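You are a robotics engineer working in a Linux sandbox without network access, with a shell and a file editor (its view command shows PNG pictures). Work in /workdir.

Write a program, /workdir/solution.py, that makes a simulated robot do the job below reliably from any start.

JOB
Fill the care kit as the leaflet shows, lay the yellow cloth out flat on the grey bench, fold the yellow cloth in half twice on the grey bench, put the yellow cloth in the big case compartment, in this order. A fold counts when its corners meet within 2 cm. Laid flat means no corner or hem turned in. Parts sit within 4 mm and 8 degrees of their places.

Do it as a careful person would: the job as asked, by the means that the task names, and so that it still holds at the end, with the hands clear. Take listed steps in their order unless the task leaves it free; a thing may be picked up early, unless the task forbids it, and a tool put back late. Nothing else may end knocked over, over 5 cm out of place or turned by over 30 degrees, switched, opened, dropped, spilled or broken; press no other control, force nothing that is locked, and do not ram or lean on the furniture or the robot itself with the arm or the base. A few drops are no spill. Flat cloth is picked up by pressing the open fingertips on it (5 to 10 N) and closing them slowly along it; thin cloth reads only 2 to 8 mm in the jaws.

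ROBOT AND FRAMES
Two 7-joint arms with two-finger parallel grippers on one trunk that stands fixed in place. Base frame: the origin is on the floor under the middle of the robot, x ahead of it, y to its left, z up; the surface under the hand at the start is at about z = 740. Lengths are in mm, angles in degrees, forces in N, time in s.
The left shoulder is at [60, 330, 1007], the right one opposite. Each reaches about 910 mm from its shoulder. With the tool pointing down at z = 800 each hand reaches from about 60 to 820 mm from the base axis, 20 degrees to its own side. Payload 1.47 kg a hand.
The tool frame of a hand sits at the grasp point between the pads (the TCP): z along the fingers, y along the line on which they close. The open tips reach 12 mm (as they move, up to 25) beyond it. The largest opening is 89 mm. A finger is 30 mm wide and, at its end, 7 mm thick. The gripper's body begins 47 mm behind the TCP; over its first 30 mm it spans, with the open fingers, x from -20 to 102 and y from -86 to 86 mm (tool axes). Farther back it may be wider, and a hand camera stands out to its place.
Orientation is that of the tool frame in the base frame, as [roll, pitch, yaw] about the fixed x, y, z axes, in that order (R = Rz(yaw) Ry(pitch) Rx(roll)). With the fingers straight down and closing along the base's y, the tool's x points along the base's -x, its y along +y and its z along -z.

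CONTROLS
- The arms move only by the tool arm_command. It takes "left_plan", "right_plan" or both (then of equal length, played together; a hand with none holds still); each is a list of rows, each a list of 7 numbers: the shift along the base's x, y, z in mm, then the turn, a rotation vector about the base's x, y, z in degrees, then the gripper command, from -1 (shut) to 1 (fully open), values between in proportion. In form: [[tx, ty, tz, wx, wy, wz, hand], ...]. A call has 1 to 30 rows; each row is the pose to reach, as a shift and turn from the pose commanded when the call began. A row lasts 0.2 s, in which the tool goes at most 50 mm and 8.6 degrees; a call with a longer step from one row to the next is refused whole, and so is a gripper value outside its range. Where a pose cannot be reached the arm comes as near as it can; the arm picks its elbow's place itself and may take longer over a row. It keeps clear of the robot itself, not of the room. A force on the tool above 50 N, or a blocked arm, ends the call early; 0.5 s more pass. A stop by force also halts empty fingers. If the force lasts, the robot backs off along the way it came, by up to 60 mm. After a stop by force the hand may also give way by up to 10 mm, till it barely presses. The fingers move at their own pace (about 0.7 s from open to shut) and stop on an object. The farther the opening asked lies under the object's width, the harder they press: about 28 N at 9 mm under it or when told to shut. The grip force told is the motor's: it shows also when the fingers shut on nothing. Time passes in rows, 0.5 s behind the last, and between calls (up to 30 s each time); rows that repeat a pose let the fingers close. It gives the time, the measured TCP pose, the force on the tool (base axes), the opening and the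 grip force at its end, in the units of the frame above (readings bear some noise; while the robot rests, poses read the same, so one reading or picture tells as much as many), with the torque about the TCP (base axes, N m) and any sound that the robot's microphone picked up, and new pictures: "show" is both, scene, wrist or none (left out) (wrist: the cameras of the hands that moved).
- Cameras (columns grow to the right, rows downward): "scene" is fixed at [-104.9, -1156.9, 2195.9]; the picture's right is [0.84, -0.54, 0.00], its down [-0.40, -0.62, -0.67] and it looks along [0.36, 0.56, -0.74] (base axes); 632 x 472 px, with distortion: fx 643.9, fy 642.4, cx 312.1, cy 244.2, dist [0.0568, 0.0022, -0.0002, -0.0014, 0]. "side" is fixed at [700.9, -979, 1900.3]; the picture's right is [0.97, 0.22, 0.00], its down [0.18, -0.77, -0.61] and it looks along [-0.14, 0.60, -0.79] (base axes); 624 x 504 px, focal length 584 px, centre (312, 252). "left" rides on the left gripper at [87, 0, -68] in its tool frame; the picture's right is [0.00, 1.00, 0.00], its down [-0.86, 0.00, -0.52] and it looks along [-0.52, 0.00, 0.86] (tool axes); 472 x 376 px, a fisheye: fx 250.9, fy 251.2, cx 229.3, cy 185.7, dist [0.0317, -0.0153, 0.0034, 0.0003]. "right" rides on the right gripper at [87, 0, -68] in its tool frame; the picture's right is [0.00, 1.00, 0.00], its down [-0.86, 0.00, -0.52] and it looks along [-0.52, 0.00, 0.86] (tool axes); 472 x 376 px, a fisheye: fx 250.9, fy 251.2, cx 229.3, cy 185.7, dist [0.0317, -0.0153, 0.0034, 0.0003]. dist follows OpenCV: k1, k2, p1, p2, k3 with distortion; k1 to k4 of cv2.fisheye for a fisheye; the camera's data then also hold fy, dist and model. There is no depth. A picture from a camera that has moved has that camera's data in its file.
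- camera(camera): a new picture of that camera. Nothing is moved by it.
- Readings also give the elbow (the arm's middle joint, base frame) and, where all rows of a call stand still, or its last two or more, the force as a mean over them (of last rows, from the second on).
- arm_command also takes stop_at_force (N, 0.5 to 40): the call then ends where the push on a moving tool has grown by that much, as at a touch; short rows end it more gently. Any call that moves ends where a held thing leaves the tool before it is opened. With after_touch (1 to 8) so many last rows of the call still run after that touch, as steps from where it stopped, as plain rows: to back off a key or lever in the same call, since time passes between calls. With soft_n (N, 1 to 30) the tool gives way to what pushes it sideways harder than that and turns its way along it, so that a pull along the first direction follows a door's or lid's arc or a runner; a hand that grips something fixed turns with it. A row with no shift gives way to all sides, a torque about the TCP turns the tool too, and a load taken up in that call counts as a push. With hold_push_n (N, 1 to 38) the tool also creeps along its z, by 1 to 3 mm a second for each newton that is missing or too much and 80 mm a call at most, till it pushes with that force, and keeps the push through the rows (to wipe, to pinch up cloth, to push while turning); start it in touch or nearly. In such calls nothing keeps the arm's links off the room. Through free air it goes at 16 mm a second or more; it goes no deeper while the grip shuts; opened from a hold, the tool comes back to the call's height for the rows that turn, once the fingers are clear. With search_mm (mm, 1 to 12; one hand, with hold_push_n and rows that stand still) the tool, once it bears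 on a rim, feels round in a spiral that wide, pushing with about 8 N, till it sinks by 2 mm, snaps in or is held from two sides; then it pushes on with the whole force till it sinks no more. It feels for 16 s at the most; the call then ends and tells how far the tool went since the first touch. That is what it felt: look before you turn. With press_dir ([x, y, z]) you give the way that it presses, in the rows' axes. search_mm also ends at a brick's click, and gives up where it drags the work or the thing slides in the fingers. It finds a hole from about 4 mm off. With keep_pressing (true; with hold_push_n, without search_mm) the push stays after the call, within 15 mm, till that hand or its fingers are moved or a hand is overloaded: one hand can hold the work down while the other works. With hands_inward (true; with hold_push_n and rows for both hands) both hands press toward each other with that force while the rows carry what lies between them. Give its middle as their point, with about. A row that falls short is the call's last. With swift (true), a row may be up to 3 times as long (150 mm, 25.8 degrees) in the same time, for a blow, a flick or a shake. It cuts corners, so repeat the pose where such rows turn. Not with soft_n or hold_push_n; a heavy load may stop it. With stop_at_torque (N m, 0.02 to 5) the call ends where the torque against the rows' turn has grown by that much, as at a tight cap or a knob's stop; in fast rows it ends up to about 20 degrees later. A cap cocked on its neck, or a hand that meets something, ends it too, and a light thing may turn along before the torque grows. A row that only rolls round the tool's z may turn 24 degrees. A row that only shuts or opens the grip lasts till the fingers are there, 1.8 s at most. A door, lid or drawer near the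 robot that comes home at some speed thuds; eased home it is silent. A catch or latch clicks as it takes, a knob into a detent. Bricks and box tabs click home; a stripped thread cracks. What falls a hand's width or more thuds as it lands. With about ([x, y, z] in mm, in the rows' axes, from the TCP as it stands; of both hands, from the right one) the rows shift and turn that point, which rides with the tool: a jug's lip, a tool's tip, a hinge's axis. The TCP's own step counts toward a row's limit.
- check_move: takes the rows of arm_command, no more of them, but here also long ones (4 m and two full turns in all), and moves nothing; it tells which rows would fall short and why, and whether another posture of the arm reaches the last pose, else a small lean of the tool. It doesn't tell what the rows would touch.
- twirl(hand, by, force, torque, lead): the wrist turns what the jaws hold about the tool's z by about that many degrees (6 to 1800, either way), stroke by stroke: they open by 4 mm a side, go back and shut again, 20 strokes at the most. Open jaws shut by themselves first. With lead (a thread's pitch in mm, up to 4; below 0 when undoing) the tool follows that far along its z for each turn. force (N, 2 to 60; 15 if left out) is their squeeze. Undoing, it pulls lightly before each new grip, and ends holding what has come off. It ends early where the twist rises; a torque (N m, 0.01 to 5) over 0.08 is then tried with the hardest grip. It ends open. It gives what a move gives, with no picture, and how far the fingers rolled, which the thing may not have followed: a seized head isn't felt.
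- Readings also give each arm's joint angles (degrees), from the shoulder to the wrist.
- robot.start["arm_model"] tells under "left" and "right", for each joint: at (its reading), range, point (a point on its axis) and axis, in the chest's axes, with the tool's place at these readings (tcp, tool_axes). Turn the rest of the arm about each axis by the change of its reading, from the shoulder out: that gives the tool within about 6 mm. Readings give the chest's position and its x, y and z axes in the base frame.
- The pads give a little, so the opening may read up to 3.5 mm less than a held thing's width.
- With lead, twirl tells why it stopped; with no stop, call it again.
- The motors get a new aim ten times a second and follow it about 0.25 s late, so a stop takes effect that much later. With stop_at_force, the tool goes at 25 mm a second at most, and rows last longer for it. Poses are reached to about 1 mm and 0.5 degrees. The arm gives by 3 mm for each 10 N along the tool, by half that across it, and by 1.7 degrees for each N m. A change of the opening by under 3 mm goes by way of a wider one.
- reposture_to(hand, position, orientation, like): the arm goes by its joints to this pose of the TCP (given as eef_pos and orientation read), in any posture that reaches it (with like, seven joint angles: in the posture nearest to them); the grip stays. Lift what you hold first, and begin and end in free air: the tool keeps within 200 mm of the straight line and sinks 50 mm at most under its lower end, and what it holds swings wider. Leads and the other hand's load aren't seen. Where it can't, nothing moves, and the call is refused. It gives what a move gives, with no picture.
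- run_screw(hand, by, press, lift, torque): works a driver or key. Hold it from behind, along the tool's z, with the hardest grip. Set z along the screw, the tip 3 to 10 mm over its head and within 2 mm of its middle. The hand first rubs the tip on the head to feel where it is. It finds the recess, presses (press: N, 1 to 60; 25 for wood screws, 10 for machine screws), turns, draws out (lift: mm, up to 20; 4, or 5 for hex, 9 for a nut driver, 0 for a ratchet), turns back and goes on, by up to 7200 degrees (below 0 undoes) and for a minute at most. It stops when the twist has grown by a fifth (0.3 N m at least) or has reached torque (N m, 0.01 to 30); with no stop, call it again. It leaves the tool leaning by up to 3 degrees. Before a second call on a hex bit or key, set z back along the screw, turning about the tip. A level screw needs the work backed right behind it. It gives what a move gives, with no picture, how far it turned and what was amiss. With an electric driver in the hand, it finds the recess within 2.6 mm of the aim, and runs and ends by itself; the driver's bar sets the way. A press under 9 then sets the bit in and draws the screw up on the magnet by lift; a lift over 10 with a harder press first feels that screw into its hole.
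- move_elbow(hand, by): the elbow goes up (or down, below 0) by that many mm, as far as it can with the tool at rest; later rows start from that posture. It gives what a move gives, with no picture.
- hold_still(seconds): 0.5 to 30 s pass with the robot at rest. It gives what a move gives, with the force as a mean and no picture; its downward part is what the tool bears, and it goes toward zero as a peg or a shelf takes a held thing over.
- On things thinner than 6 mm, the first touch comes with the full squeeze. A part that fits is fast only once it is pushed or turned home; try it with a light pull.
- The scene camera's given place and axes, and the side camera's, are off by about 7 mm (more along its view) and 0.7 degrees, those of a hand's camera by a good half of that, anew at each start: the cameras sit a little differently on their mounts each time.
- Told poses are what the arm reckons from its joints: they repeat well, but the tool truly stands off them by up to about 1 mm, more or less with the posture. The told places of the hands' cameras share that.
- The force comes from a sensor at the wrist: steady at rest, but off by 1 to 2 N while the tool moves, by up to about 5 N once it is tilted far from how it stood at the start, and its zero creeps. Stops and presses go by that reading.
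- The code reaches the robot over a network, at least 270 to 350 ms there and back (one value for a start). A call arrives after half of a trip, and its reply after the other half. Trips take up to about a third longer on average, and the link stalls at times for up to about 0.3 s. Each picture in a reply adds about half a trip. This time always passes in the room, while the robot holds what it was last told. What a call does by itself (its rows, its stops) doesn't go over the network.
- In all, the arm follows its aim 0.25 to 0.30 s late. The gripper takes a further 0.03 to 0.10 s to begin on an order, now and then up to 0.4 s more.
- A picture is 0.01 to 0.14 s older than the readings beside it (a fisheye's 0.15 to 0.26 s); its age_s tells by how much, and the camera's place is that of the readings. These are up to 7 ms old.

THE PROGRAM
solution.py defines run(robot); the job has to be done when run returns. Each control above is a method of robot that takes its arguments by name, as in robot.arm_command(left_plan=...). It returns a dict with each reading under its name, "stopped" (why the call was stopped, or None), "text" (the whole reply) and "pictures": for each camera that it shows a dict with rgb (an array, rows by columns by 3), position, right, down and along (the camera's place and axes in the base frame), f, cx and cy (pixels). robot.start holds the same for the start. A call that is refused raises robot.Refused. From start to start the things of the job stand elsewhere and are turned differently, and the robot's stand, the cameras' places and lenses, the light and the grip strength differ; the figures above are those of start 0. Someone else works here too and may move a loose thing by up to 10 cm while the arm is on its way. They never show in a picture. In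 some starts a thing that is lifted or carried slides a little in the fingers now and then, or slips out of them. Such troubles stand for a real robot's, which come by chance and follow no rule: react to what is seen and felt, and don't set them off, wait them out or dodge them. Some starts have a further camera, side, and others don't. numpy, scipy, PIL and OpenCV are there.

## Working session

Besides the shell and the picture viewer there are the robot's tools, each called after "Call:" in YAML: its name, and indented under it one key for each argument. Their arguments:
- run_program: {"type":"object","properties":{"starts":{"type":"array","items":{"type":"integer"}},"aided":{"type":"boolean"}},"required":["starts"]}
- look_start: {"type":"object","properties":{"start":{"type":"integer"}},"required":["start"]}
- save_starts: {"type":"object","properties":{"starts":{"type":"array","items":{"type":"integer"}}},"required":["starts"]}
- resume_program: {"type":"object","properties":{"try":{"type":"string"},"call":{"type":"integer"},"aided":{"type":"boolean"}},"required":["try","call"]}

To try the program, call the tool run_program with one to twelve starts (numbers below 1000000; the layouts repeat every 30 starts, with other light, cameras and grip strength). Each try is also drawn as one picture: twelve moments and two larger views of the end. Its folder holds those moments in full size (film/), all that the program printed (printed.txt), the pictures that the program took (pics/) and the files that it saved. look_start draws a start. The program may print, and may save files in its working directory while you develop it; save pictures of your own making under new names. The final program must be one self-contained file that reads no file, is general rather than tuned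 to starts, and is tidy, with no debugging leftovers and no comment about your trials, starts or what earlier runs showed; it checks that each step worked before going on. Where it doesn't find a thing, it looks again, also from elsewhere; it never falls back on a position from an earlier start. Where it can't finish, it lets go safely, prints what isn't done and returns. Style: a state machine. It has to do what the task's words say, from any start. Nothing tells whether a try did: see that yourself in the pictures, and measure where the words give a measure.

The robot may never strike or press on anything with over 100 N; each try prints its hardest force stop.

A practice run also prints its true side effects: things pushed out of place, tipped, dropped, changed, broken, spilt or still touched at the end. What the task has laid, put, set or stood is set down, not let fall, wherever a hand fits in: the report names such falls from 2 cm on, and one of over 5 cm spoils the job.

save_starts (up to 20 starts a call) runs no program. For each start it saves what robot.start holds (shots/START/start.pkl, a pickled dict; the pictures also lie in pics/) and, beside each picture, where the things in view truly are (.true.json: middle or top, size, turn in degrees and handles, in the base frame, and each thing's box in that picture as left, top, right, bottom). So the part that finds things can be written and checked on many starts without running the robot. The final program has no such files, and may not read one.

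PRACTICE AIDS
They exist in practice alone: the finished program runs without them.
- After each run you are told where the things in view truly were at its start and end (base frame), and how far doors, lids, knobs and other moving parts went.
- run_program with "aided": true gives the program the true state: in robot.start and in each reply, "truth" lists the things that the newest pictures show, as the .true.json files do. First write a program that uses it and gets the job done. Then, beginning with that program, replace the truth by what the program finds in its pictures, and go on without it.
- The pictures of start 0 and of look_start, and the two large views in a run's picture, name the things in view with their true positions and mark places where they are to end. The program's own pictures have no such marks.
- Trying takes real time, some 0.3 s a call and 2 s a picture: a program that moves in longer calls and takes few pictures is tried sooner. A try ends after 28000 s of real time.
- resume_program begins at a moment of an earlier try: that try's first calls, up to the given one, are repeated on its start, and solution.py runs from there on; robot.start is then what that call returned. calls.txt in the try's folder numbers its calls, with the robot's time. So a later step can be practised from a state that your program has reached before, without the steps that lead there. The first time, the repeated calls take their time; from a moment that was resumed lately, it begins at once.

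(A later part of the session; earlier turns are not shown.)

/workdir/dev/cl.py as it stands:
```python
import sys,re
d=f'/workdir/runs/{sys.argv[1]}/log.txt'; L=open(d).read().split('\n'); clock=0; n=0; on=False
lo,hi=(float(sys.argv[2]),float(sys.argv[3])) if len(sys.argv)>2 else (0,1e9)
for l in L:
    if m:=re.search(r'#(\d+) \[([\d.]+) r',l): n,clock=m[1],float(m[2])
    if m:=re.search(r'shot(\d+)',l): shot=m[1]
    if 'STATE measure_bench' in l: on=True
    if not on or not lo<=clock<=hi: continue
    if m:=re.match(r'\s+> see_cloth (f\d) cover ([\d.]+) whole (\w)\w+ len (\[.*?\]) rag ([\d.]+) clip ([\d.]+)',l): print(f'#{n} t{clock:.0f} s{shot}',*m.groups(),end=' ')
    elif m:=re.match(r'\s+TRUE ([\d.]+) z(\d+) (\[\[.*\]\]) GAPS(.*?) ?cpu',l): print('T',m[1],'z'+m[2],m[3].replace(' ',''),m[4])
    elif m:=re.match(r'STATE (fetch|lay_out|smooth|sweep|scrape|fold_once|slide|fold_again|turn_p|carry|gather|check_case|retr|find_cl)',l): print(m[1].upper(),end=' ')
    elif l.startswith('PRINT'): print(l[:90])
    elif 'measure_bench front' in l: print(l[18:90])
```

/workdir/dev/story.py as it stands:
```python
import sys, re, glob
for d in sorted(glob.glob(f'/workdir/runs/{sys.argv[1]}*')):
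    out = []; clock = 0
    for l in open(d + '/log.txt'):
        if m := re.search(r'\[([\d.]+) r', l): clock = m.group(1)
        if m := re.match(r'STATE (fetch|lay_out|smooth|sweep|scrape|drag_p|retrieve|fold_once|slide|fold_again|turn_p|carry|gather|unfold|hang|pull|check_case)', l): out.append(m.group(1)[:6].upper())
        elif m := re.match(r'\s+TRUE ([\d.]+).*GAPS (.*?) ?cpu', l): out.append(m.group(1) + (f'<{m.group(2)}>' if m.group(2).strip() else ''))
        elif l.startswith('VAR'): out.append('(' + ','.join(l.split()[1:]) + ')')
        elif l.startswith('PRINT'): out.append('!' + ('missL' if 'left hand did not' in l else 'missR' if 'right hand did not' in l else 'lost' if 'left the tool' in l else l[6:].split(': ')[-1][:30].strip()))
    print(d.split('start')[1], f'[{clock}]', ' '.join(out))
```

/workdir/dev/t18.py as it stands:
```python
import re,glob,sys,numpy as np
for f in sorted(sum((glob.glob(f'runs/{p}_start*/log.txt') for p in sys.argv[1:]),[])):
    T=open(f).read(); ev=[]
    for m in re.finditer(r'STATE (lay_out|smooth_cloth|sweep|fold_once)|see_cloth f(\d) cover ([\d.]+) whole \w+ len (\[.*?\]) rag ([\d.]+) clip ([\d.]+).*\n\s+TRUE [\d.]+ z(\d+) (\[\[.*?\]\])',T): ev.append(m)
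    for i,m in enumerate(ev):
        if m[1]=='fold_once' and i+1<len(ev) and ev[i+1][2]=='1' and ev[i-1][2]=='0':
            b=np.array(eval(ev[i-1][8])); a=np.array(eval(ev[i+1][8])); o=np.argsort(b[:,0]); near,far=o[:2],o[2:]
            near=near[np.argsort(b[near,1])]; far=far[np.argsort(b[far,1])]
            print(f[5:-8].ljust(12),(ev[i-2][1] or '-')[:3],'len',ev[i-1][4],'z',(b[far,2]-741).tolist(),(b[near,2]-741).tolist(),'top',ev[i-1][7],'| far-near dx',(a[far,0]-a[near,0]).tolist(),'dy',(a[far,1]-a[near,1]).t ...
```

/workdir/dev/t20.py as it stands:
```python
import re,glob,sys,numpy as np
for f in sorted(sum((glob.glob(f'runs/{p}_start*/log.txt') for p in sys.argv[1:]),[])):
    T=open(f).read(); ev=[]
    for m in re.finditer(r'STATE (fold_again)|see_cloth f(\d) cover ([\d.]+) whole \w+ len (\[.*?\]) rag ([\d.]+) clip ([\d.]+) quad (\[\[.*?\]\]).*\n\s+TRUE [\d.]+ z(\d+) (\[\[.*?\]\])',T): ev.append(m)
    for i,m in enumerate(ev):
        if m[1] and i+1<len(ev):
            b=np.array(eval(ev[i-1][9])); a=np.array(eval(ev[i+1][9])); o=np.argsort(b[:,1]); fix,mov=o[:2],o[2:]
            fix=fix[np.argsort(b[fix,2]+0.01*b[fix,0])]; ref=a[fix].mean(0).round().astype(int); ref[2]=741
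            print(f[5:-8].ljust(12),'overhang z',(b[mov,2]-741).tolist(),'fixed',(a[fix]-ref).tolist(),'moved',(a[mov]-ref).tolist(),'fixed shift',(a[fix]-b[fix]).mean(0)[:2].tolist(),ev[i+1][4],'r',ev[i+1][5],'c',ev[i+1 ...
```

Call:
run_program:
  starts: [96,101,99,92,98,117,105,110,93,112,114,116]
  aided: true

```text
start 96: the program ran to its end; ended at 601 s after 227 calls; force stops 0; side effects: care cloth is still touched; picture: runs/051_start96/film.png
truly, at the start (base frame, mm): wax tin middle [528.0, -167.0, 765.0], turned 108.0 degrees; round sponge middle [522.0, -251.0, 767.0], turned -178.0 degrees; oil bottle middle [486.0, -462.0, 790.0], turned 59.0 degrees; grease tub middle [581.0, -248.0, 770.0], turned 63.0 degrees; paint bottle middle [591.0, -313.0, 777.0], turned -32.0 degrees; saddle brush middle [577.0, -424.0, 768.0], turned -14.0 degrees; yellow cloth middle [458.0, 273.0, 758.0], its own corners [[339.0, 258.0, 741.0], [446.0, 262.0, 741.0], [582.0, 349.0, 741.0], [474.0, 198.0, 741.0]], 24% lying open; grey bench top [585.0, -150.0, 740.0], turned -90.0 degrees; big case compartment top [343.0, -287.0, 757.0], turned -90.0 degrees; care kit work board middle [415.0, -350.0, 746.0], turned -90.0 degrees; care kit case middle [343.0, -350.0, 767.0], turned -90.0 degrees; care kit leaflet middle [774.0, -333.0, 873.0], turned -95.0 degrees
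truly, at the end (base frame, mm): wax tin middle [528.0, -167.0, 765.0], turned 108.0 degrees; round sponge middle [522.0, -251.0, 767.0], turned -178.0 degrees; oil bottle middle [486.0, -462.0, 790.0], turned 59.0 degrees; grease tub middle [581.0, -248.0, 770.0], turned 63.0 degrees; paint bottle middle [591.0, -313.0, 777.0], turned -32.0 degrees; saddle brush middle [577.0, -424.0, 768.0], turned -14.0 degrees; yellow cloth middle [376.0, 283.0, 746.0], its own corners [[314.0, 218.0, 769.0], [304.0, 216.0, 742.0], [302.0, 212.0, 744.0], [314.0, 211.0, 764.0]], 25% lying open; grey bench top [585.0, -150.0, 740.0], turned -90.0 degrees; big case compartment top [343.0, -287.0, 757.0], turned -90.0 degrees; care kit work board middle [415.0, -350.0, 746.0], turned -90.0 degrees; care kit case middle [343.0, -350.0, 767.0], turned -90.0 degrees; care kit leaflet middle [774.0, -333.0, 873.0], turned -95.0 degrees

start 101: the program ran to its end; ended at 425 s after 168 calls; force stops 0; side effects: none; picture: runs/051_start101/film.png
truly, at the start (base frame, mm): wax tin middle [635.0, -101.0, 765.0], turned -99.0 degrees; round sponge middle [637.0, -28.0, 755.0], turned -13.0 degrees; oil bottle middle [627.0, -465.0, 778.0], turned 98.0 degrees; grease tub middle [672.0, -386.0, 770.0], turned 10.0 degrees; paint bottle middle [627.0, -252.0, 777.0], turned 63.0 degrees; saddle brush middle [677.0, -288.0, 768.0], turned 96.0 degrees; yellow cloth middle [595.0, 377.0, 755.0], its own corners [[483.0, 390.0, 741.0], [571.0, 375.0, 740.0], [724.0, 424.0, 741.0], [580.0, 282.0, 741.0]], 27% lying open; grey bench top [685.0, -50.0, 740.0], turned -90.0 degrees; big case compartment top [443.0, -187.0, 757.0], turned -90.0 degrees; care kit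 case middle [443.0, -250.0, 767.0], turned -90.0 degrees
truly, at the end (base frame, mm): wax tin middle [635.0, -101.0, 765.0], turned -99.0 degrees; round sponge middle [637.0, -28.0, 755.0], turned -13.0 degrees; oil bottle middle [627.0, -465.0, 778.0], turned 98.0 degrees; grease tub middle [672.0, -386.0, 770.0], turned 10.0 degrees; paint bottle middle [627.0, -252.0, 777.0], turned 63.0 degrees; saddle brush middle [677.0, -288.0, 768.0], turned 96.0 degrees; yellow cloth middle [448.0, -186.0, 760.0], its own corners [[520.0, -109.0, 759.0], [526.0, -119.0, 760.0], [518.0, -108.0, 758.0], [519.0, -110.0, 758.0]], 26% lying open; grey bench top [685.0, -50.0, 740.0], turned -90.0 degrees; big case compartment top [443.0, -187.0, 757.0], turned -90.0 degrees; care kit work board middle [515.0, -250.0, 746.0], turned -90.0 degrees; care kit case middle [443.0, -250.0, 767.0], turned -90.0 degrees; care kit leaflet middle [864.0, -220.0, 873.0], turned -86.0 degrees

start 99: the program ran to its end; ended at 601 s after 231 calls; force stops 0; side effects: care cloth is still touched; picture: runs/051_start99/film.png
truly, at the start (base frame, mm): wax tin middle [549.0, -387.0, 765.0], turned -22.0 degrees; round sponge middle [619.0, -302.0, 767.0], turned -78.0 degrees; oil bottle middle [648.0, -451.0, 790.0], turned -96.0 degrees; grease tub middle [544.0, -314.0, 770.0], turned -149.0 degrees; paint bottle middle [568.0, -518.0, 777.0], turned 32.0 degrees; saddle brush middle [576.0, -134.0, 763.0], turned 50.0 degrees; yellow cloth middle [486.0, 220.0, 761.0], its own corners [[377.0, 167.0, 743.0], [468.0, 201.0, 740.0], [579.0, 331.0, 741.0], [498.0, 148.0, 741.0]], 26% lying open; grey bench top [635.0, -150.0, 740.0], turned -90.0 degrees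; big case compartment top [393.0, -287.0, 757.0], turned -90.0 degrees; care kit case middle [393.0, -350.0, 767.0], turned -90.0 degrees
truly, at the end (base frame, mm): wax tin middle [549.0, -387.0, 765.0], turned -22.0 degrees; round sponge middle [619.0, -302.0, 767.0], turned -78.0 degrees; oil bottle middle [648.0, -451.0, 790.0], turned -96.0 degrees; grease tub middle [544.0, -314.0, 770.0], turned -149.0 degrees; paint bottle middle [568.0, -518.0, 777.0], turned 32.0 degrees; saddle brush middle [576.0, -134.0, 763.0], turned 50.0 degrees; yellow cloth middle [439.0, 360.0, 748.0], its own corners [[251.0, 429.0, 741.0], [467.0, 439.0, 741.0], [620.0, 434.0, 741.0], [441.0, 198.0, 741.0]], 58% lying open; grey bench top [635.0, -150.0, 740.0], turned -90.0 degrees; big case compartment top [393.0, -287.0, 757.0], turned -90.0 degrees

start 92: the program ran to its end; ended at 365 s after 143 calls; force stops 0; side effects: none; picture: runs/051_start92/film.png
truly, at the start (base frame, mm): wax tin middle [739.0, -155.0, 762.0], turned -131.0 degrees; round sponge middle [652.0, -281.0, 767.0], turned -105.0 degrees; oil bottle middle [670.0, -553.0, 778.0], turned -104.0 degrees; grease tub middle [712.0, -294.0, 770.0], turned 9.0 degrees; paint bottle middle [743.0, -492.0, 777.0], turned -168.0 degrees; saddle brush middle [729.0, -410.0, 768.0], turned 60.0 degrees; yellow cloth middle [666.0, 246.0, 756.0], its own corners [[567.0, 182.0, 741.0], [651.0, 224.0, 740.0], [778.0, 367.0, 741.0], [702.0, 161.0, 741.0]], 28% lying open; grey bench top [735.0, -150.0, 740.0], turned -90.0 degrees; big case compartment top [493.0, -287.0, 757.0], turned -90.0 degrees; care kit case middle [493.0, -350.0, 767.0], turned -90.0 degrees
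truly, at the end (base frame, mm): wax tin middle [739.0, -155.0, 762.0], turned -131.0 degrees; round sponge middle [652.0, -281.0, 767.0], turned -105.0 degrees; oil bottle middle [670.0, -553.0, 778.0], turned -104.0 degrees; grease tub middle [712.0, -294.0, 770.0], turned 9.0 degrees; paint bottle middle [743.0, -492.0, 777.0], turned -168.0 degrees; saddle brush middle [729.0, -410.0, 768.0], turned 60.0 degrees; yellow cloth middle [498.0, -287.0, 761.0], its own corners [[570.0, -214.0, 759.0], [572.0, -213.0, 760.0], [576.0, -213.0, 761.0], [570.0, -219.0, 758.0]], 26% lying open; grey bench top [735.0, -150.0, 740.0], turned -90.0 degrees; big case compartment top [493.0, -287.0, 757.0], turned -90.0 degrees; care kit work board middle [565.0, -350.0, 746.0], turned -90.0 degrees; care kit case middle [493.0, -350.0, 767.0], turned -90.0 degrees; care kit leaflet middle [912.0, -352.0, 873.0], turned -89.0 degrees

start 98: the program ran to its end; ended at 386 s after 145 calls; force stops 0; side effects: care cloth is still touched; picture: runs/051_start98/film.png
truly, at the start (base frame, mm): wax tin middle [686.0, -68.0, 765.0], turned -92.0 degrees; round sponge middle [600.0, -298.0, 767.0], turned 11.0 degrees; oil bottle middle [624.0, -371.0, 790.0], turned 21.0 degrees; grease tub middle [631.0, 6.0, 763.0], turned -131.0 degrees; paint bottle middle [706.0, -410.0, 765.0], turned 83.0 degrees; saddle brush middle [673.0, -200.0, 768.0], turned -90.0 degrees; yellow cloth middle [552.0, 353.0, 755.0], its own corners [[439.0, 361.0, 741.0], [529.0, 346.0, 741.0], [670.0, 416.0, 741.0], [541.0, 265.0, 741.0]], 26% lying open; grey bench top [685.0, 0.0, 740.0], turned -90.0 degrees; big case compartment top [443.0, -137.0, 757.0], turned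 -90.0 degrees; care kit case middle [443.0, -200.0, 767.0], turned -90.0 degrees; care kit work board middle [515.0, -200.0, 746.0], turned -90.0 degrees
truly, at the end (base frame, mm): wax tin middle [686.0, -68.0, 765.0], turned -92.0 degrees; round sponge middle [600.0, -298.0, 767.0], turned 11.0 degrees; oil bottle middle [624.0, -371.0, 790.0], turned 21.0 degrees; grease tub middle [631.0, 6.0, 763.0], turned -131.0 degrees; paint bottle middle [706.0, -410.0, 765.0], turned 83.0 degrees; saddle brush middle [673.0, -200.0, 768.0], turned -90.0 degrees; yellow cloth middle [493.0, 205.0, 792.0], its own corners [[499.0, 41.0, 741.0], [500.0, 194.0, 920.0], [359.0, 251.0, 742.0], [528.0, 197.0, 753.0]], 23% lying open; grey bench top [685.0, 0.0, 740.0], turned -90.0 degrees; big case compartment top [443.0, -137.0, 757.0], turned -90.0 degrees

start 117: the program ran to its end; ended at 600 s after 226 calls; force stops 0; side effects: care cloth is still touched; picture: runs/051_start117/film.png
truly, at the start (base frame, mm): wax tin middle [592.0, -219.0, 765.0], turned -172.0 degrees; round sponge middle [555.0, -383.0, 767.0], turned -95.0 degrees; oil bottle middle [537.0, -583.0, 790.0], turned -32.0 degrees; grease tub middle [498.0, -269.0, 770.0], turned 171.0 degrees; paint bottle middle [599.0, -280.0, 777.0], turned -89.0 degrees; saddle brush middle [519.0, -524.0, 768.0], turned -12.0 degrees; yellow cloth middle [446.0, 202.0, 759.0], its own corners [[337.0, 167.0, 741.0], [433.0, 199.0, 741.0], [566.0, 307.0, 741.0], [435.0, 150.0, 741.0]], 28% lying open; grey bench top [585.0, -200.0, 740.0], turned -90.0 degrees; big case compartment top [343.0, -337.0, 757.0], turned -90.0 degrees; care kit work board middle [415.0, -400.0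, 746.0], turned -90.0 degrees; care kit case middle [343.0, -400.0, 767.0], turned -90.0 degrees; care kit leaflet middle [765.0, -378.0, 873.0], turned -88.0 degrees
truly, at the end (base frame, mm): wax tin middle [592.0, -219.0, 765.0], turned -172.0 degrees; round sponge middle [555.0, -383.0, 767.0], turned -95.0 degrees; oil bottle middle [537.0, -583.0, 790.0], turned -32.0 degrees; grease tub middle [498.0, -269.0, 770.0], turned 171.0 degrees; paint bottle middle [599.0, -280.0, 777.0], turned -89.0 degrees; saddle brush middle [519.0, -524.0, 768.0], turned -12.0 degrees; yellow cloth middle [392.0, 21.0, 742.0], its own corners [[321.0, -138.0, 741.0], [319.0, 176.0, 741.0], [321.0, 176.0, 743.0], [320.0, -133.0, 747.0]], 50% lying open; grey bench top [585.0, -200.0, 740.0], turned -90.0 degrees; big case compartment top [343.0, -337.0, 757.0], turned -90.0 degrees; care kit work board middle [415.0, -400.0, 746.0], turned -90.0 degrees; care kit case middle [343.0, -400.0, 767.0], turned -90.0 degrees; care kit leaflet middle [765.0, -378.0, 873.0], turned -88.0 degrees

start 105: the program ran to its end; ended at 463 s after 175 calls; force stops 0; side effects: none; picture: runs/051_start105/film.png
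truly, at the start (base frame, mm): wax tin middle [648.0, -136.0, 753.0], turned 67.0 degrees; round sponge middle [663.0, -469.0, 767.0], turned 135.0 degrees; oil bottle middle [594.0, -528.0, 790.0], turned -20.0 degrees; grease tub middle [687.0, -566.0, 758.0], turned 1.0 degrees; paint bottle middle [695.0, -403.0, 777.0], turned 61.0 degrees; saddle brush middle [644.0, -306.0, 768.0], turned 167.0 degrees; yellow cloth middle [590.0, 276.0, 756.0], its own corners [[471.0, 251.0, 741.0], [564.0, 263.0, 741.0], [694.0, 371.0, 741.0], [620.0, 192.0, 741.0]], 24% lying open; grey bench top [685.0, -150.0, 740.0], turned -90.0 degrees; big case compartment top [443.0, -287.0, 757.0], turned -90.0 degrees; care kit work board middle [515.0, -350.0, 746.0], turned -90.0 degrees; care kit case middle [443.0, -350.0, 767.0], turned -90.0 degrees; care kit leaflet middle [873.0, -320.0, 873.0], turned -81.0 degrees
truly, at the end (base frame, mm): wax tin middle [648.0, -136.0, 753.0], turned 67.0 degrees; round sponge middle [663.0, -469.0, 767.0], turned 135.0 degrees; oil bottle middle [594.0, -528.0, 790.0], turned -20.0 degrees; grease tub middle [687.0, -566.0, 758.0], turned 1.0 degrees; paint bottle middle [695.0, -403.0, 777.0], turned 61.0 degrees; saddle brush middle [644.0, -306.0, 768.0], turned 167.0 degrees; yellow cloth middle [446.0, -292.0, 761.0], its own corners [[520.0, -224.0, 758.0], [518.0, -218.0, 762.0], [527.0, -222.0, 761.0], [518.0, -220.0, 758.0]], 26% lying open; grey bench top [685.0, -150.0, 740.0], turned -90.0 degrees; big case compartment top [443.0, -287.0, 757.0], turned -90.0 degrees; care kit work board middle [515.0, -350.0, 746.0], turned -90.0 degrees; care kit case middle [443.0, -350.0, 767.0], turned -90.0 degrees; care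 kit leaflet middle [873.0, -320.0, 873.0], turned -81.0 degrees

start 110: the program ran to its end; ended at 374 s after 145 calls; force stops 0; side effects: none; picture: runs/051_start110/film.png
truly, at the start (base frame, mm): wax tin middle [551.0, -145.0, 765.0], turned 41.0 degrees; round sponge middle [648.0, -159.0, 767.0], turned -23.0 degrees; oil bottle middle [708.0, -380.0, 755.0], turned -99.0 degrees; grease tub middle [550.0, -290.0, 770.0], turned -90.0 degrees; paint bottle middle [590.0, -379.0, 777.0], turned 33.0 degrees; saddle brush middle [634.0, -475.0, 755.0], turned 179.0 degrees; yellow cloth middle [576.0, 307.0, 758.0], its own corners [[466.0, 282.0, 741.0], [554.0, 315.0, 741.0], [694.0, 396.0, 741.0], [618.0, 220.0, 741.0]], 26% lying open; grey bench top [635.0, -50.0, 740.0], turned -90.0 degrees; big case compartment top [393.0, -187.0, 757.0], turned -90.0 degrees; care kit case middle [393.0, -250.0, 767.0], turned -90.0 degrees
truly, at the end (base frame, mm): wax tin middle [551.0, -145.0, 765.0], turned 41.0 degrees; round sponge middle [648.0, -159.0, 767.0], turned -23.0 degrees; oil bottle middle [708.0, -380.0, 755.0], turned -99.0 degrees; grease tub middle [550.0, -290.0, 770.0], turned -90.0 degrees; paint bottle middle [590.0, -379.0, 777.0], turned 33.0 degrees; saddle brush middle [634.0, -475.0, 755.0], turned 179.0 degrees; yellow cloth middle [396.0, -190.0, 760.0], its own corners [[468.0, -116.0, 759.0], [471.0, -117.0, 759.0], [477.0, -117.0, 759.0], [468.0, -123.0, 758.0]], 25% lying open; grey bench top [635.0, -50.0, 740.0], turned -90.0 degrees; big case compartment top [393.0, -187.0, 757.0], turned -90.0 degrees; care kit work board middle [465.0, -250.0, 746.0], turned -90.0 degrees; care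 kit case middle [393.0, -250.0, 767.0], turned -90.0 degrees; care kit leaflet middle [831.0, -268.0, 873.0], turned -84.0 degrees

start 93: the program ran to its end; ended at 412 s after 158 calls; force stops 0; side effects: none; picture: runs/051_start93/film.png
truly, at the start (base frame, mm): wax tin middle [533.0, -95.0, 765.0], turned 174.0 degrees; round sponge middle [491.0, -457.0, 755.0], turned -22.0 degrees; oil bottle middle [550.0, -432.0, 790.0], turned 93.0 degrees; grease tub middle [639.0, -154.0, 758.0], turned -89.0 degrees; paint bottle middle [477.0, -335.0, 777.0], turned 71.0 degrees; saddle brush middle [576.0, -334.0, 768.0], turned 103.0 degrees; yellow cloth middle [539.0, 314.0, 758.0], its own corners [[412.0, 306.0, 742.0], [515.0, 314.0, 741.0], [658.0, 398.0, 741.0], [546.0, 247.0, 741.0]], 25% lying open; grey bench top [585.0, -50.0, 740.0], turned -90.0 degrees; big case compartment top [343.0, -187.0, 757.0], turned -90.0 degrees; care kit work board middle [415.0, -250.0, 746.0], turned -90.0 degrees; care kit case middle [343.0, -250.0, 767.0], turned -90.0 degrees; care kit leaflet middle [766.0, -254.0, 873.0], turned -94.0 degrees
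truly, at the end (base frame, mm): wax tin middle [533.0, -95.0, 765.0], turned 174.0 degrees; round sponge middle [491.0, -457.0, 755.0], turned -22.0 degrees; oil bottle middle [550.0, -432.0, 790.0], turned 93.0 degrees; grease tub middle [639.0, -154.0, 758.0], turned -89.0 degrees; paint bottle middle [477.0, -335.0, 777.0], turned 71.0 degrees; saddle brush middle [576.0, -334.0, 768.0], turned 103.0 degrees; yellow cloth middle [347.0, -184.0, 760.0], its own corners [[413.0, -109.0, 759.0], [424.0, -120.0, 765.0], [418.0, -108.0, 758.0], [419.0, -108.0, 758.0]], 25% lying open; grey bench top [585.0, -50.0, 740.0], turned -90.0 degrees; big case compartment top [343.0, -187.0, 757.0], turned -90.0 degrees; care kit work board middle [415.0, -250.0, 746.0], turned -90.0 degrees; care kit case middle [343.0, -250.0, 767.0], turned -90.0 degrees; care kit leaflet middle [766.0, -254.0, 873.0], turned -94.0 degrees

start 112: the program ran to its end; ended at 532 s after 210 calls; force stops 0; side effects: none; picture: runs/051_start112/film.png
truly, at the start (base frame, mm): wax tin middle [648.0, -43.0, 759.0], turned 99.0 degrees; round sponge middle [615.0, -172.0, 767.0], turned 135.0 degrees; oil bottle middle [702.0, -453.0, 778.0], turned 82.0 degrees; grease tub middle [597.0, -338.0, 770.0], turned -170.0 degrees; paint bottle middle [641.0, -411.0, 777.0], turned -117.0 degrees; saddle brush middle [693.0, -241.0, 768.0], turned 70.0 degrees; yellow cloth middle [532.0, 327.0, 756.0], its own corners [[414.0, 295.0, 741.0], [502.0, 319.0, 742.0], [657.0, 418.0, 741.0], [552.0, 258.0, 741.0]], 25% lying open; grey bench top [685.0, -50.0, 740.0], turned -90.0 degrees; big case compartment top [443.0, -187.0, 757.0], turned -90.0 degrees; care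 kit case middle [443.0, -250.0, 767.0], turned -90.0 degrees; care kit work board middle [515.0, -250.0, 746.0], turned -90.0 degrees; care kit leaflet middle [881.0, -222.0, 873.0], turned -91.0 degrees
truly, at the end (base frame, mm): wax tin middle [648.0, -43.0, 759.0], turned 99.0 degrees; round sponge middle [615.0, -172.0, 767.0], turned 135.0 degrees; oil bottle middle [702.0, -453.0, 778.0], turned 82.0 degrees; grease tub middle [597.0, -338.0, 770.0], turned -170.0 degrees; paint bottle middle [641.0, -411.0, 777.0], turned -117.0 degrees; saddle brush middle [693.0, -241.0, 768.0], turned 70.0 degrees; yellow cloth middle [446.0, -187.0, 760.0], its own corners [[522.0, -116.0, 761.0], [518.0, -113.0, 758.0], [518.0, -109.0, 759.0], [523.0, -112.0, 759.0]], 27% lying open; grey bench top [685.0, -50.0, 740.0], turned -90.0 degrees; big case compartment top [443.0, -187.0, 757.0], turned -90.0 degrees; care kit work board middle [515.0, -250.0, 746.0], turned -90.0 degrees; care kit case middle [443.0, -250.0, 767.0], turned -90.0 degrees; care kit leaflet middle [881.0, -222.0, 873.0], turned -91.0 degrees

start 114: the program ran to its end; ended at 606 s after 228 calls; force stops 0; side effects: care cloth is still touched; picture: runs/051_start114/film.png
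truly, at the start (base frame, mm): wax tin middle [570.0, -134.0, 753.0], turned -48.0 degrees; round sponge middle [644.0, -263.0, 767.0], turned 75.0 degrees; oil bottle middle [669.0, -464.0, 778.0], turned -173.0 degrees; grease tub middle [551.0, -366.0, 770.0], turned -96.0 degrees; paint bottle middle [569.0, -425.0, 777.0], turned -123.0 degrees; saddle brush middle [623.0, -350.0, 768.0], turned -90.0 degrees; yellow cloth middle [535.0, 198.0, 760.0], its own corners [[416.0, 183.0, 741.0], [525.0, 190.0, 741.0], [621.0, 301.0, 741.0], [529.0, 127.0, 741.0]], 26% lying open; grey bench top [635.0, -150.0, 740.0], turned -90.0 degrees; big case compartment top [393.0, -287.0, 757.0], turned -90.0 degrees; care kit work board middle [465.0, -350.0, 746.0], turned -90.0 degrees; care kit leaflet middle [810.0, -355.0, 873.0], turned -90.0 degrees; care kit case middle [393.0, -350.0, 767.0], turned -90.0 degrees
truly, at the end (base frame, mm): wax tin middle [570.0, -134.0, 753.0], turned -48.0 degrees; round sponge middle [644.0, -263.0, 767.0], turned 75.0 degrees; oil bottle middle [669.0, -464.0, 778.0], turned -173.0 degrees; grease tub middle [551.0, -366.0, 770.0], turned -96.0 degrees; paint bottle middle [569.0, -425.0, 777.0], turned -123.0 degrees; saddle brush middle [623.0, -350.0, 768.0], turned -90.0 degrees; yellow cloth middle [397.0, 77.0, 743.0], its own corners [[327.0, -74.0, 746.0], [323.0, -73.0, 742.0], [333.0, 235.0, 741.0], [355.0, 228.0, 744.0]], 47% lying open; grey bench top [635.0, -150.0, 740.0], turned -90.0 degrees; big case compartment top [393.0, -287.0, 757.0], turned -90.0 degrees; care kit case middle [393.0, -350.0, 767.0], turned -90.0 degrees; care kit work board middle [465.0, -350.0, 746.0], turned -90.0 degrees; care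 kit leaflet middle [810.0, -355.0, 873.0], turned -90.0 degrees

start 116: the program ran to its end; ended at 423 s after 155 calls; force stops 0; side effects: none; picture: runs/051_start116/film.png
truly, at the start (base frame, mm): wax tin middle [665.0, -113.0, 765.0], turned 37.0 degrees; round sponge middle [605.0, -210.0, 767.0], turned -90.0 degrees; oil bottle middle [683.0, -372.0, 790.0], turned 151.0 degrees; grease tub middle [600.0, -290.0, 770.0], turned -90.0 degrees; paint bottle middle [616.0, -428.0, 777.0], turned 4.0 degrees; saddle brush middle [689.0, -235.0, 768.0], turned -132.0 degrees; yellow cloth middle [514.0, 296.0, 759.0], its own corners [[412.0, 252.0, 741.0], [497.0, 286.0, 741.0], [632.0, 410.0, 741.0], [504.0, 231.0, 748.0]], 26% lying open; grey bench top [685.0, -50.0, 740.0], turned -90.0 degrees; big case compartment top [443.0, -187.0, 757.0], turned -90.0 degrees; care kit case middle [443.0, -250.0, 767.0], turned -90.0 degrees
truly, at the end (base frame, mm): wax tin middle [665.0, -113.0, 765.0], turned 37.0 degrees; round sponge middle [605.0, -210.0, 767.0], turned -90.0 degrees; oil bottle middle [683.0, -372.0, 790.0], turned 151.0 degrees; grease tub middle [600.0, -290.0, 770.0], turned -90.0 degrees; paint bottle middle [616.0, -428.0, 777.0], turned 4.0 degrees; saddle brush middle [689.0, -235.0, 768.0], turned -132.0 degrees; yellow cloth middle [447.0, -189.0, 761.0], its own corners [[518.0, -115.0, 758.0], [510.0, -113.0, 759.0], [524.0, -111.0, 759.0], [517.0, -123.0, 757.0]], 26% lying open; grey bench top [685.0, -50.0, 740.0], turned -90.0 degrees; big case compartment top [443.0, -187.0, 757.0], turned -90.0 degrees; care kit work board middle [515.0, -250.0, 746.0], turned -90.0 degrees; care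 kit case middle [443.0, -250.0, 767.0], turned -90.0 degrees; care kit leaflet middle [871.0, -260.0, 873.0], turned -89.0 degrees
```

```bash
cd /workdir; export OMP_NUM_THREADS=1; python dev/story.py 051 | cut -c1-900; python dev/t18.py 051; python dev/t20.py 051
```

```text
101 [424.7] 0.27 FETCH 0.66 LAY_OU 0.87 LAY_OU 0.96 SMOOTH 1.0 FOLD_O 0.49<01:5 23:3> SLIDE 0.51<01:5 23:3> SLIDE FOLD_A 0.25<03:3 12:11 01:11 23:3 02:2 13:8> TURN_P 0.26<03:3 12:13 01:11 23:6 02:8 13:9> TURN_P CARRY CHECK_ 0.26<03:1 12:13 01:11 23:2 02:2 13:11> !seating the wax tin, seating t
105 [462.2] 0.24 FETCH 0.7 LAY_OU 0.92 SMOOTH 0.97 SMOOTH 0.97 SWEEP 0.97 FOLD_O 0.49<03:12 12:2> SLIDE 0.52<03:12 12:1> SLIDE FOLD_A 0.26<03:2 12:9 01:16 23:4 02:7 13:13> TURN_P 0.26<03:3 12:12 01:14 23:5 02:6 13:12> TURN_P CARRY CHECK_ 0.26<03:4 12:9 01:7 23:9 02:7 13:4> !seating the wax tin, seating t
110 [373.4] 0.26 FETCH 0.6 LAY_OU 0.97 SMOOTH 0.99 FOLD_O 0.52<03:9 12:6> SLIDE 0.5<03:9 12:7> SLIDE FOLD_A 0.25<03:9 12:8 01:6 23:10 02:2 13:11> TURN_P 0.26<03:9 12:8 01:1 23:12 02:8 13:10> TURN_P CARRY CHECK_ 0.25<03:7 12:6 01:3 23:10 02:9 13:6> !seating the wax tin, seating t
112 [531.1] 0.25 FETCH 0.59 LAY_OU 0.98 FOLD_O 0.49<03:8 12:10> SLIDE 0.51<03:7 12:10> SLIDE FOLD_A 0.26<03:7 12:9 01:9 23:15 02:8 13:14> FETCH 0.41<03:6> LAY_OU 0.99 FOLD_O 0.49<03:3 12:4> SLIDE 0.52<03:5 12:4> SLIDE FOLD_A 0.26<03:3 12:3 01:4 23:1 02:4 13:4> TURN_P 0.26<03:5 12:3 01:7 23:2 02:7 13:5> TURN_P CARRY CHECK_ 0.27<03:4 12:4 01:5 23:5 02:8 13:5> !seating the wax tin, seating t
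114 [596.8] 0.26 LAY_OU 0.44 LAY_OU 0.95 SMOOTH 0.98 FOLD_O 0.51<03:3 12:7> SLIDE 0.5<03:4 12:9> FETCH 0.51<03:9 12:11> LAY_OU 0.53<12:34> LAY_OU 0.59<12:58> LAY_OU 0.67 LAY_OU 0.97 SWEEP 0.97 SWEEP 0.98 FOLD_O 0.51<01:5 23:1> FETCH !CRASH Traceback (most recent c
116 [422.2] 0.26<13:55> FETCH 0.55 LAY_OU 0.97 SWEEP 0.97 SWEEP 0.97 FOLD_O 0.51<03:11 12:12> SLIDE 0.52<03:10 12:13> SLIDE FOLD_A 0.26<03:10 12:15 01:17 23:18 02:8 13:19> TURN_P 0.26<03:10 12:16 01:13 23:17 02:6 13:17> TURN_P CARRY CHECK_ 0.26<03:8 12:14 01:8 23:14 02:7 13:12> !seating the wax tin, seating t
117 [598.6] 0.28<13:49> LAY_OU 0.39<13:55> LAY_OU 0.87 SMOOTH 0.91 SMOOTH 0.91 SMOOTH 0.91 LAY_OU 0.93 SMOOTH 0.94 SWEEP 0.95 SMOOTH 0.97 SCRAPE 0.32<03:11> FETCH 0.34<03:6> LAY_OU 0.71 LAY_OU 0.97 FOLD_O !CRASH Traceback (most recent c
92 [364.2] 0.28 FETCH 0.62 LAY_OU 0.99 FOLD_O 0.49<03:4 12:6> SLIDE 0.51<03:4 12:7> SLIDE FOLD_A 0.26<03:4 12:8 01:8 23:9 02:5 13:11> TURN_P 0.26<03:4 12:8 01:5 23:8 02:5 13:9> TURN_P CARRY CHECK_ 0.26<03:5 12:4 01:2 23:9 02:6 13:6> !seating the wax tin, seating t
93 [411.0] 0.25 FETCH 0.59 LAY_OU 0.87 LAY_OU 0.98 SWEEP 0.99 FOLD_O 0.5<01:18 23:2> SLIDE 0.52<01:25 23:2> SLIDE FOLD_A 0.26<03:9 12:14 01:16 23:3 02:9 13:11> TURN_P 0.25<03:8 12:15 01:15 23:7 02:10 13:10> TURN_P CARRY CHECK_ 0.25<03:6 12:15 01:16 23:1 02:5 13:14> !seating the wax tin, seating t
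96 [596.7] 0.24 LAY_OU 0.41<13:53> LAY_OU 0.77 LAY_OU 0.76 LAY_OU 0.76 LAY_OU 0.78 LAY_OU 0.8 LAY_OU 0.79 LAY_OU 0.8 LAY_OU 0.98 FOLD_O 0.5<03:5 12:4> SLIDE 0.51<03:6 12:4> SLIDE FOLD_A !CRASH Traceback (most recent c
98 [385.8] 0.26 FETCH 0.53 LAY_OU 0.96 SWEEP 0.98 SCRAPE 0.44 FETCH 0.4 LAY_OU 0.46<13:37> LAY_OU !lost !the right hand fell short !the right hand fell short !the right hand fell short !the right hand fell short !the right hand fell short !the right hand fell short !the right hand fell short !the right hand fell short !seating the wax tin, seating t
99 [599.1] 0.26 LAY_OU !missL 0.32 FETCH 0.62 LAY_OU 0.72 LAY_OU 0.92 SMOOTH 0.91 SMOOTH 0.91 SWEEP 0.91 SCRAPE 0.5 LAY_OU !missL 0.51 LAY_OU 0.89 SMOOTH 0.98 SWEEP 0.98 SCRAPE 0.58 LAY_OU !CRASH Traceback (most recent c
051_start101 smo len [311, 309, 309, 306] z [0, 0] [0, 0] top 748 | far-near dx [0, -4] dy [-3, -4] zf [0, 0] zn [1, 0] top 754 [310, 155, 309, 153] r 3.3 c 3.2 far [2, 1]
051_start105 swe len [307, 303, 311, 311] z [0, 0] [5, 1] top 749 | far-near dx [2, -1] dy [-2, 1] zf [0, 0] zn [12, 2] top 753 [313, 153, 307, 155] r 3.3 c 5.0 far [3, 2]
051_start110 smo len [309, 306, 311, 305] z [0, 0] [0, 0] top 749 | far-near dx [1, -3] dy [9, 6] zf [0, 0] zn [0, 1] top 744 [313, 154, 310, 153] r 2.7 c 2.4 far [3, 2]
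051_start112 lay len [305, 304, 304, 311] z [0, 0] [0, 0] top 749 | far-near dx [2, -6] dy [8, 8] zf [0, 0] zn [0, 1] top 745 [314, 154, 308, 153] r 5.3 c 3.5 far [3, 2]
051_start112 lay len [310, 310, 307, 308] z [0, 0] [0, 0] top 745 | far-near dx [3, 2] dy [3, 1] zf [0, 0] zn [1, 2] top 746 [314, 153, 308, 153] r 2.3 c 2.7 far [1, 0]
051_start114 smo len [306, 308, 311, 304] z [5, 0] [0, 0] top 747 | far-near dx [-1, 0] dy [3, 7] zf [0, 0] zn [0, 1] top 747 [310, 154, 312, 152] r 2.8 c 4.2 far [3, 2]
051_start114 swe len [306, 302, 305, 312] z [10, 0] [0, 1] top 751 | far-near dx [-3, 1] dy [1, 0] zf [1, 0] zn [5, 1] top 749 [310, 152, 307, 153] r 38.2 c 7.2 far [1, 2]
051_start116 swe len [303, 310, 304, 303] z [0, 0] [0, 0] top 748 | far-near dx [3, -5] dy [11, 11] zf [0, 0] zn [0, 1] top 744 [315, 153, 308, 152] r 3.6 c 2.2 far [3, 2]
051_start92  lay len [305, 307, 310, 313] z [1, 0] [0, 1] top 745 | far-near dx [0, -1] dy [4, 6] zf [0, 0] zn [1, 2] top 750 [156, 308, 154, 313] r 3.8 c 4.1 far [3, 2]
051_start93  swe len [308, 312, 304, 306] z [0, 0] [0, 15] top 756 | far-near dx [0, -11] dy [-2, 0] zf [0, 0] zn [1, 15] top 756 [310, 155, 307, 153] r 2.5 c 4.5 far [2, 1]
051_start96  lay len [309, 309, 308, 311] z [3, 2] [0, 0] top 749 | far-near dx [1, 3] dy [4, 5] zf [0, 0] zn [1, 0] top 748 [314, 153, 308, 153] r 3.2 c 4.6 far [1, 0]
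051_start101 overhang z [-10, -12] fixed [[0, -1, 0], [0, 2, 1]] moved [[-5, 9, 3], [0, -1, 2]] fixed shift [-4.5, 9.0] [154, 150, 155, 153] r 3.7 c 3.2
051_start105 overhang z [-9, -10] fixed [[1, -1, 0], [-1, 1, 0]] moved [[12, -8, 3], [3, -5, 2]] fixed shift [-1.5, 1.5] [152, 150, 159, 147] r 4.5 c 12.9
051_start110 overhang z [-10, -16] fixed [[0, -4, 0], [1, 5, 0]] moved [[6, -5, 2], [-2, -5, 1]] fixed shift [2.0, 5.0] [155, 152, 159, 152] r 2.9 c 10.9
051_start112 overhang z [-9, -15] fixed [[-1, -3, 0], [1, 4, -1]] moved [[6, -9, 1], [-3, -11, 2]] fixed shift [-1.0, 7.0] [154, 159, 159, 149] r 3.7 c 20.6
051_start112 overhang z [-16, -12] fixed [[1, 1, 0], [-2, -1, 1]] moved [[-2, 3, 2], [-3, 0, 1]] fixed shift [-1.0, 3.5] [155, 153, 157, 154] r 3.4 c 2.7
051_start116 overhang z [-9, -19] fixed [[-2, -5, 0], [1, 5, -1]] moved [[15, -8, 1], [0, -13, 0]] fixed shift [0.0, 3.0] [151, 147, 158, 152] r 8.1 c 10.0
051_start92  overhang z [-9, -15] fixed [[0, 2, 0], [-1, -2, 0]] moved [[5, -8, 2], [-3, -7, 2]] fixed shift [-0.5, 7.0] [157, 155, 158, 154] r 3.2 c 14.5
051_start93  overhang z [-11, 12] fixed [[0, -2, 0], [0, 1, 0]] moved [[-2, 10, 7], [9, -1, 1]] fixed shift [-11.0, 9.5] [154, 149, 155, 152] r 2.7 c 3.9
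```

```bash
cd /workdir; python dev/cl.py 051_start98 150 400 | cut -c1-260 | head -120
```

```text
#62 t172 s21 f0 0.95 T [305, 295, 308, 313] 8.6 11.4 T 0.96 z756 [[345,42,741],[332,351,741],[640,374,741],[646,75,741]]  
SWEEP #70 t199 s23 f0 0.96 T [302, 310, 312, 307] 10.5 16.0 T 0.98 z752 [[386,8,741],[380,316,741],[682,337,741],[688,29,741]]  
SCRAPE #89 t253 s25 f0 0.41 T [277, 205, 264, 171] 32.1 91.4 T 0.44 z776 [[638,454,741],[433,352,741],[592,595,741],[463,600,744]]  
FETCH #103 t288 s27 f0 0.38 T [154, 232, 174, 327] 27.9 31.5 T 0.4 z775 [[507,150,741],[347,209,741],[618,334,741],[536,375,742]]  
LAY_OUT #119 t337 s29 f0 0.43 T [163, 164, 404, 260] 28.4 21.2 T 0.46 z771 [[638,72,741],[407,275,741],[624,474,741],[444,269,741]]  13:37
LAY_OUT PRINT lay_out: stopped in row 13 (left hand): the held thing left the tool; the commanded 
PRINT recover: the right hand fell short
PRINT recover: the right hand fell short
PRINT recover: the right hand fell short
PRINT recover: the right hand fell short
PRINT recover: the right hand fell short
PRINT recover: the right hand fell short
PRINT recover: the right hand fell short
PRINT recover: the right hand fell short
PRINT Not done: seating the wax tin, seating the round sponge, seating the oil bottle, sea
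```

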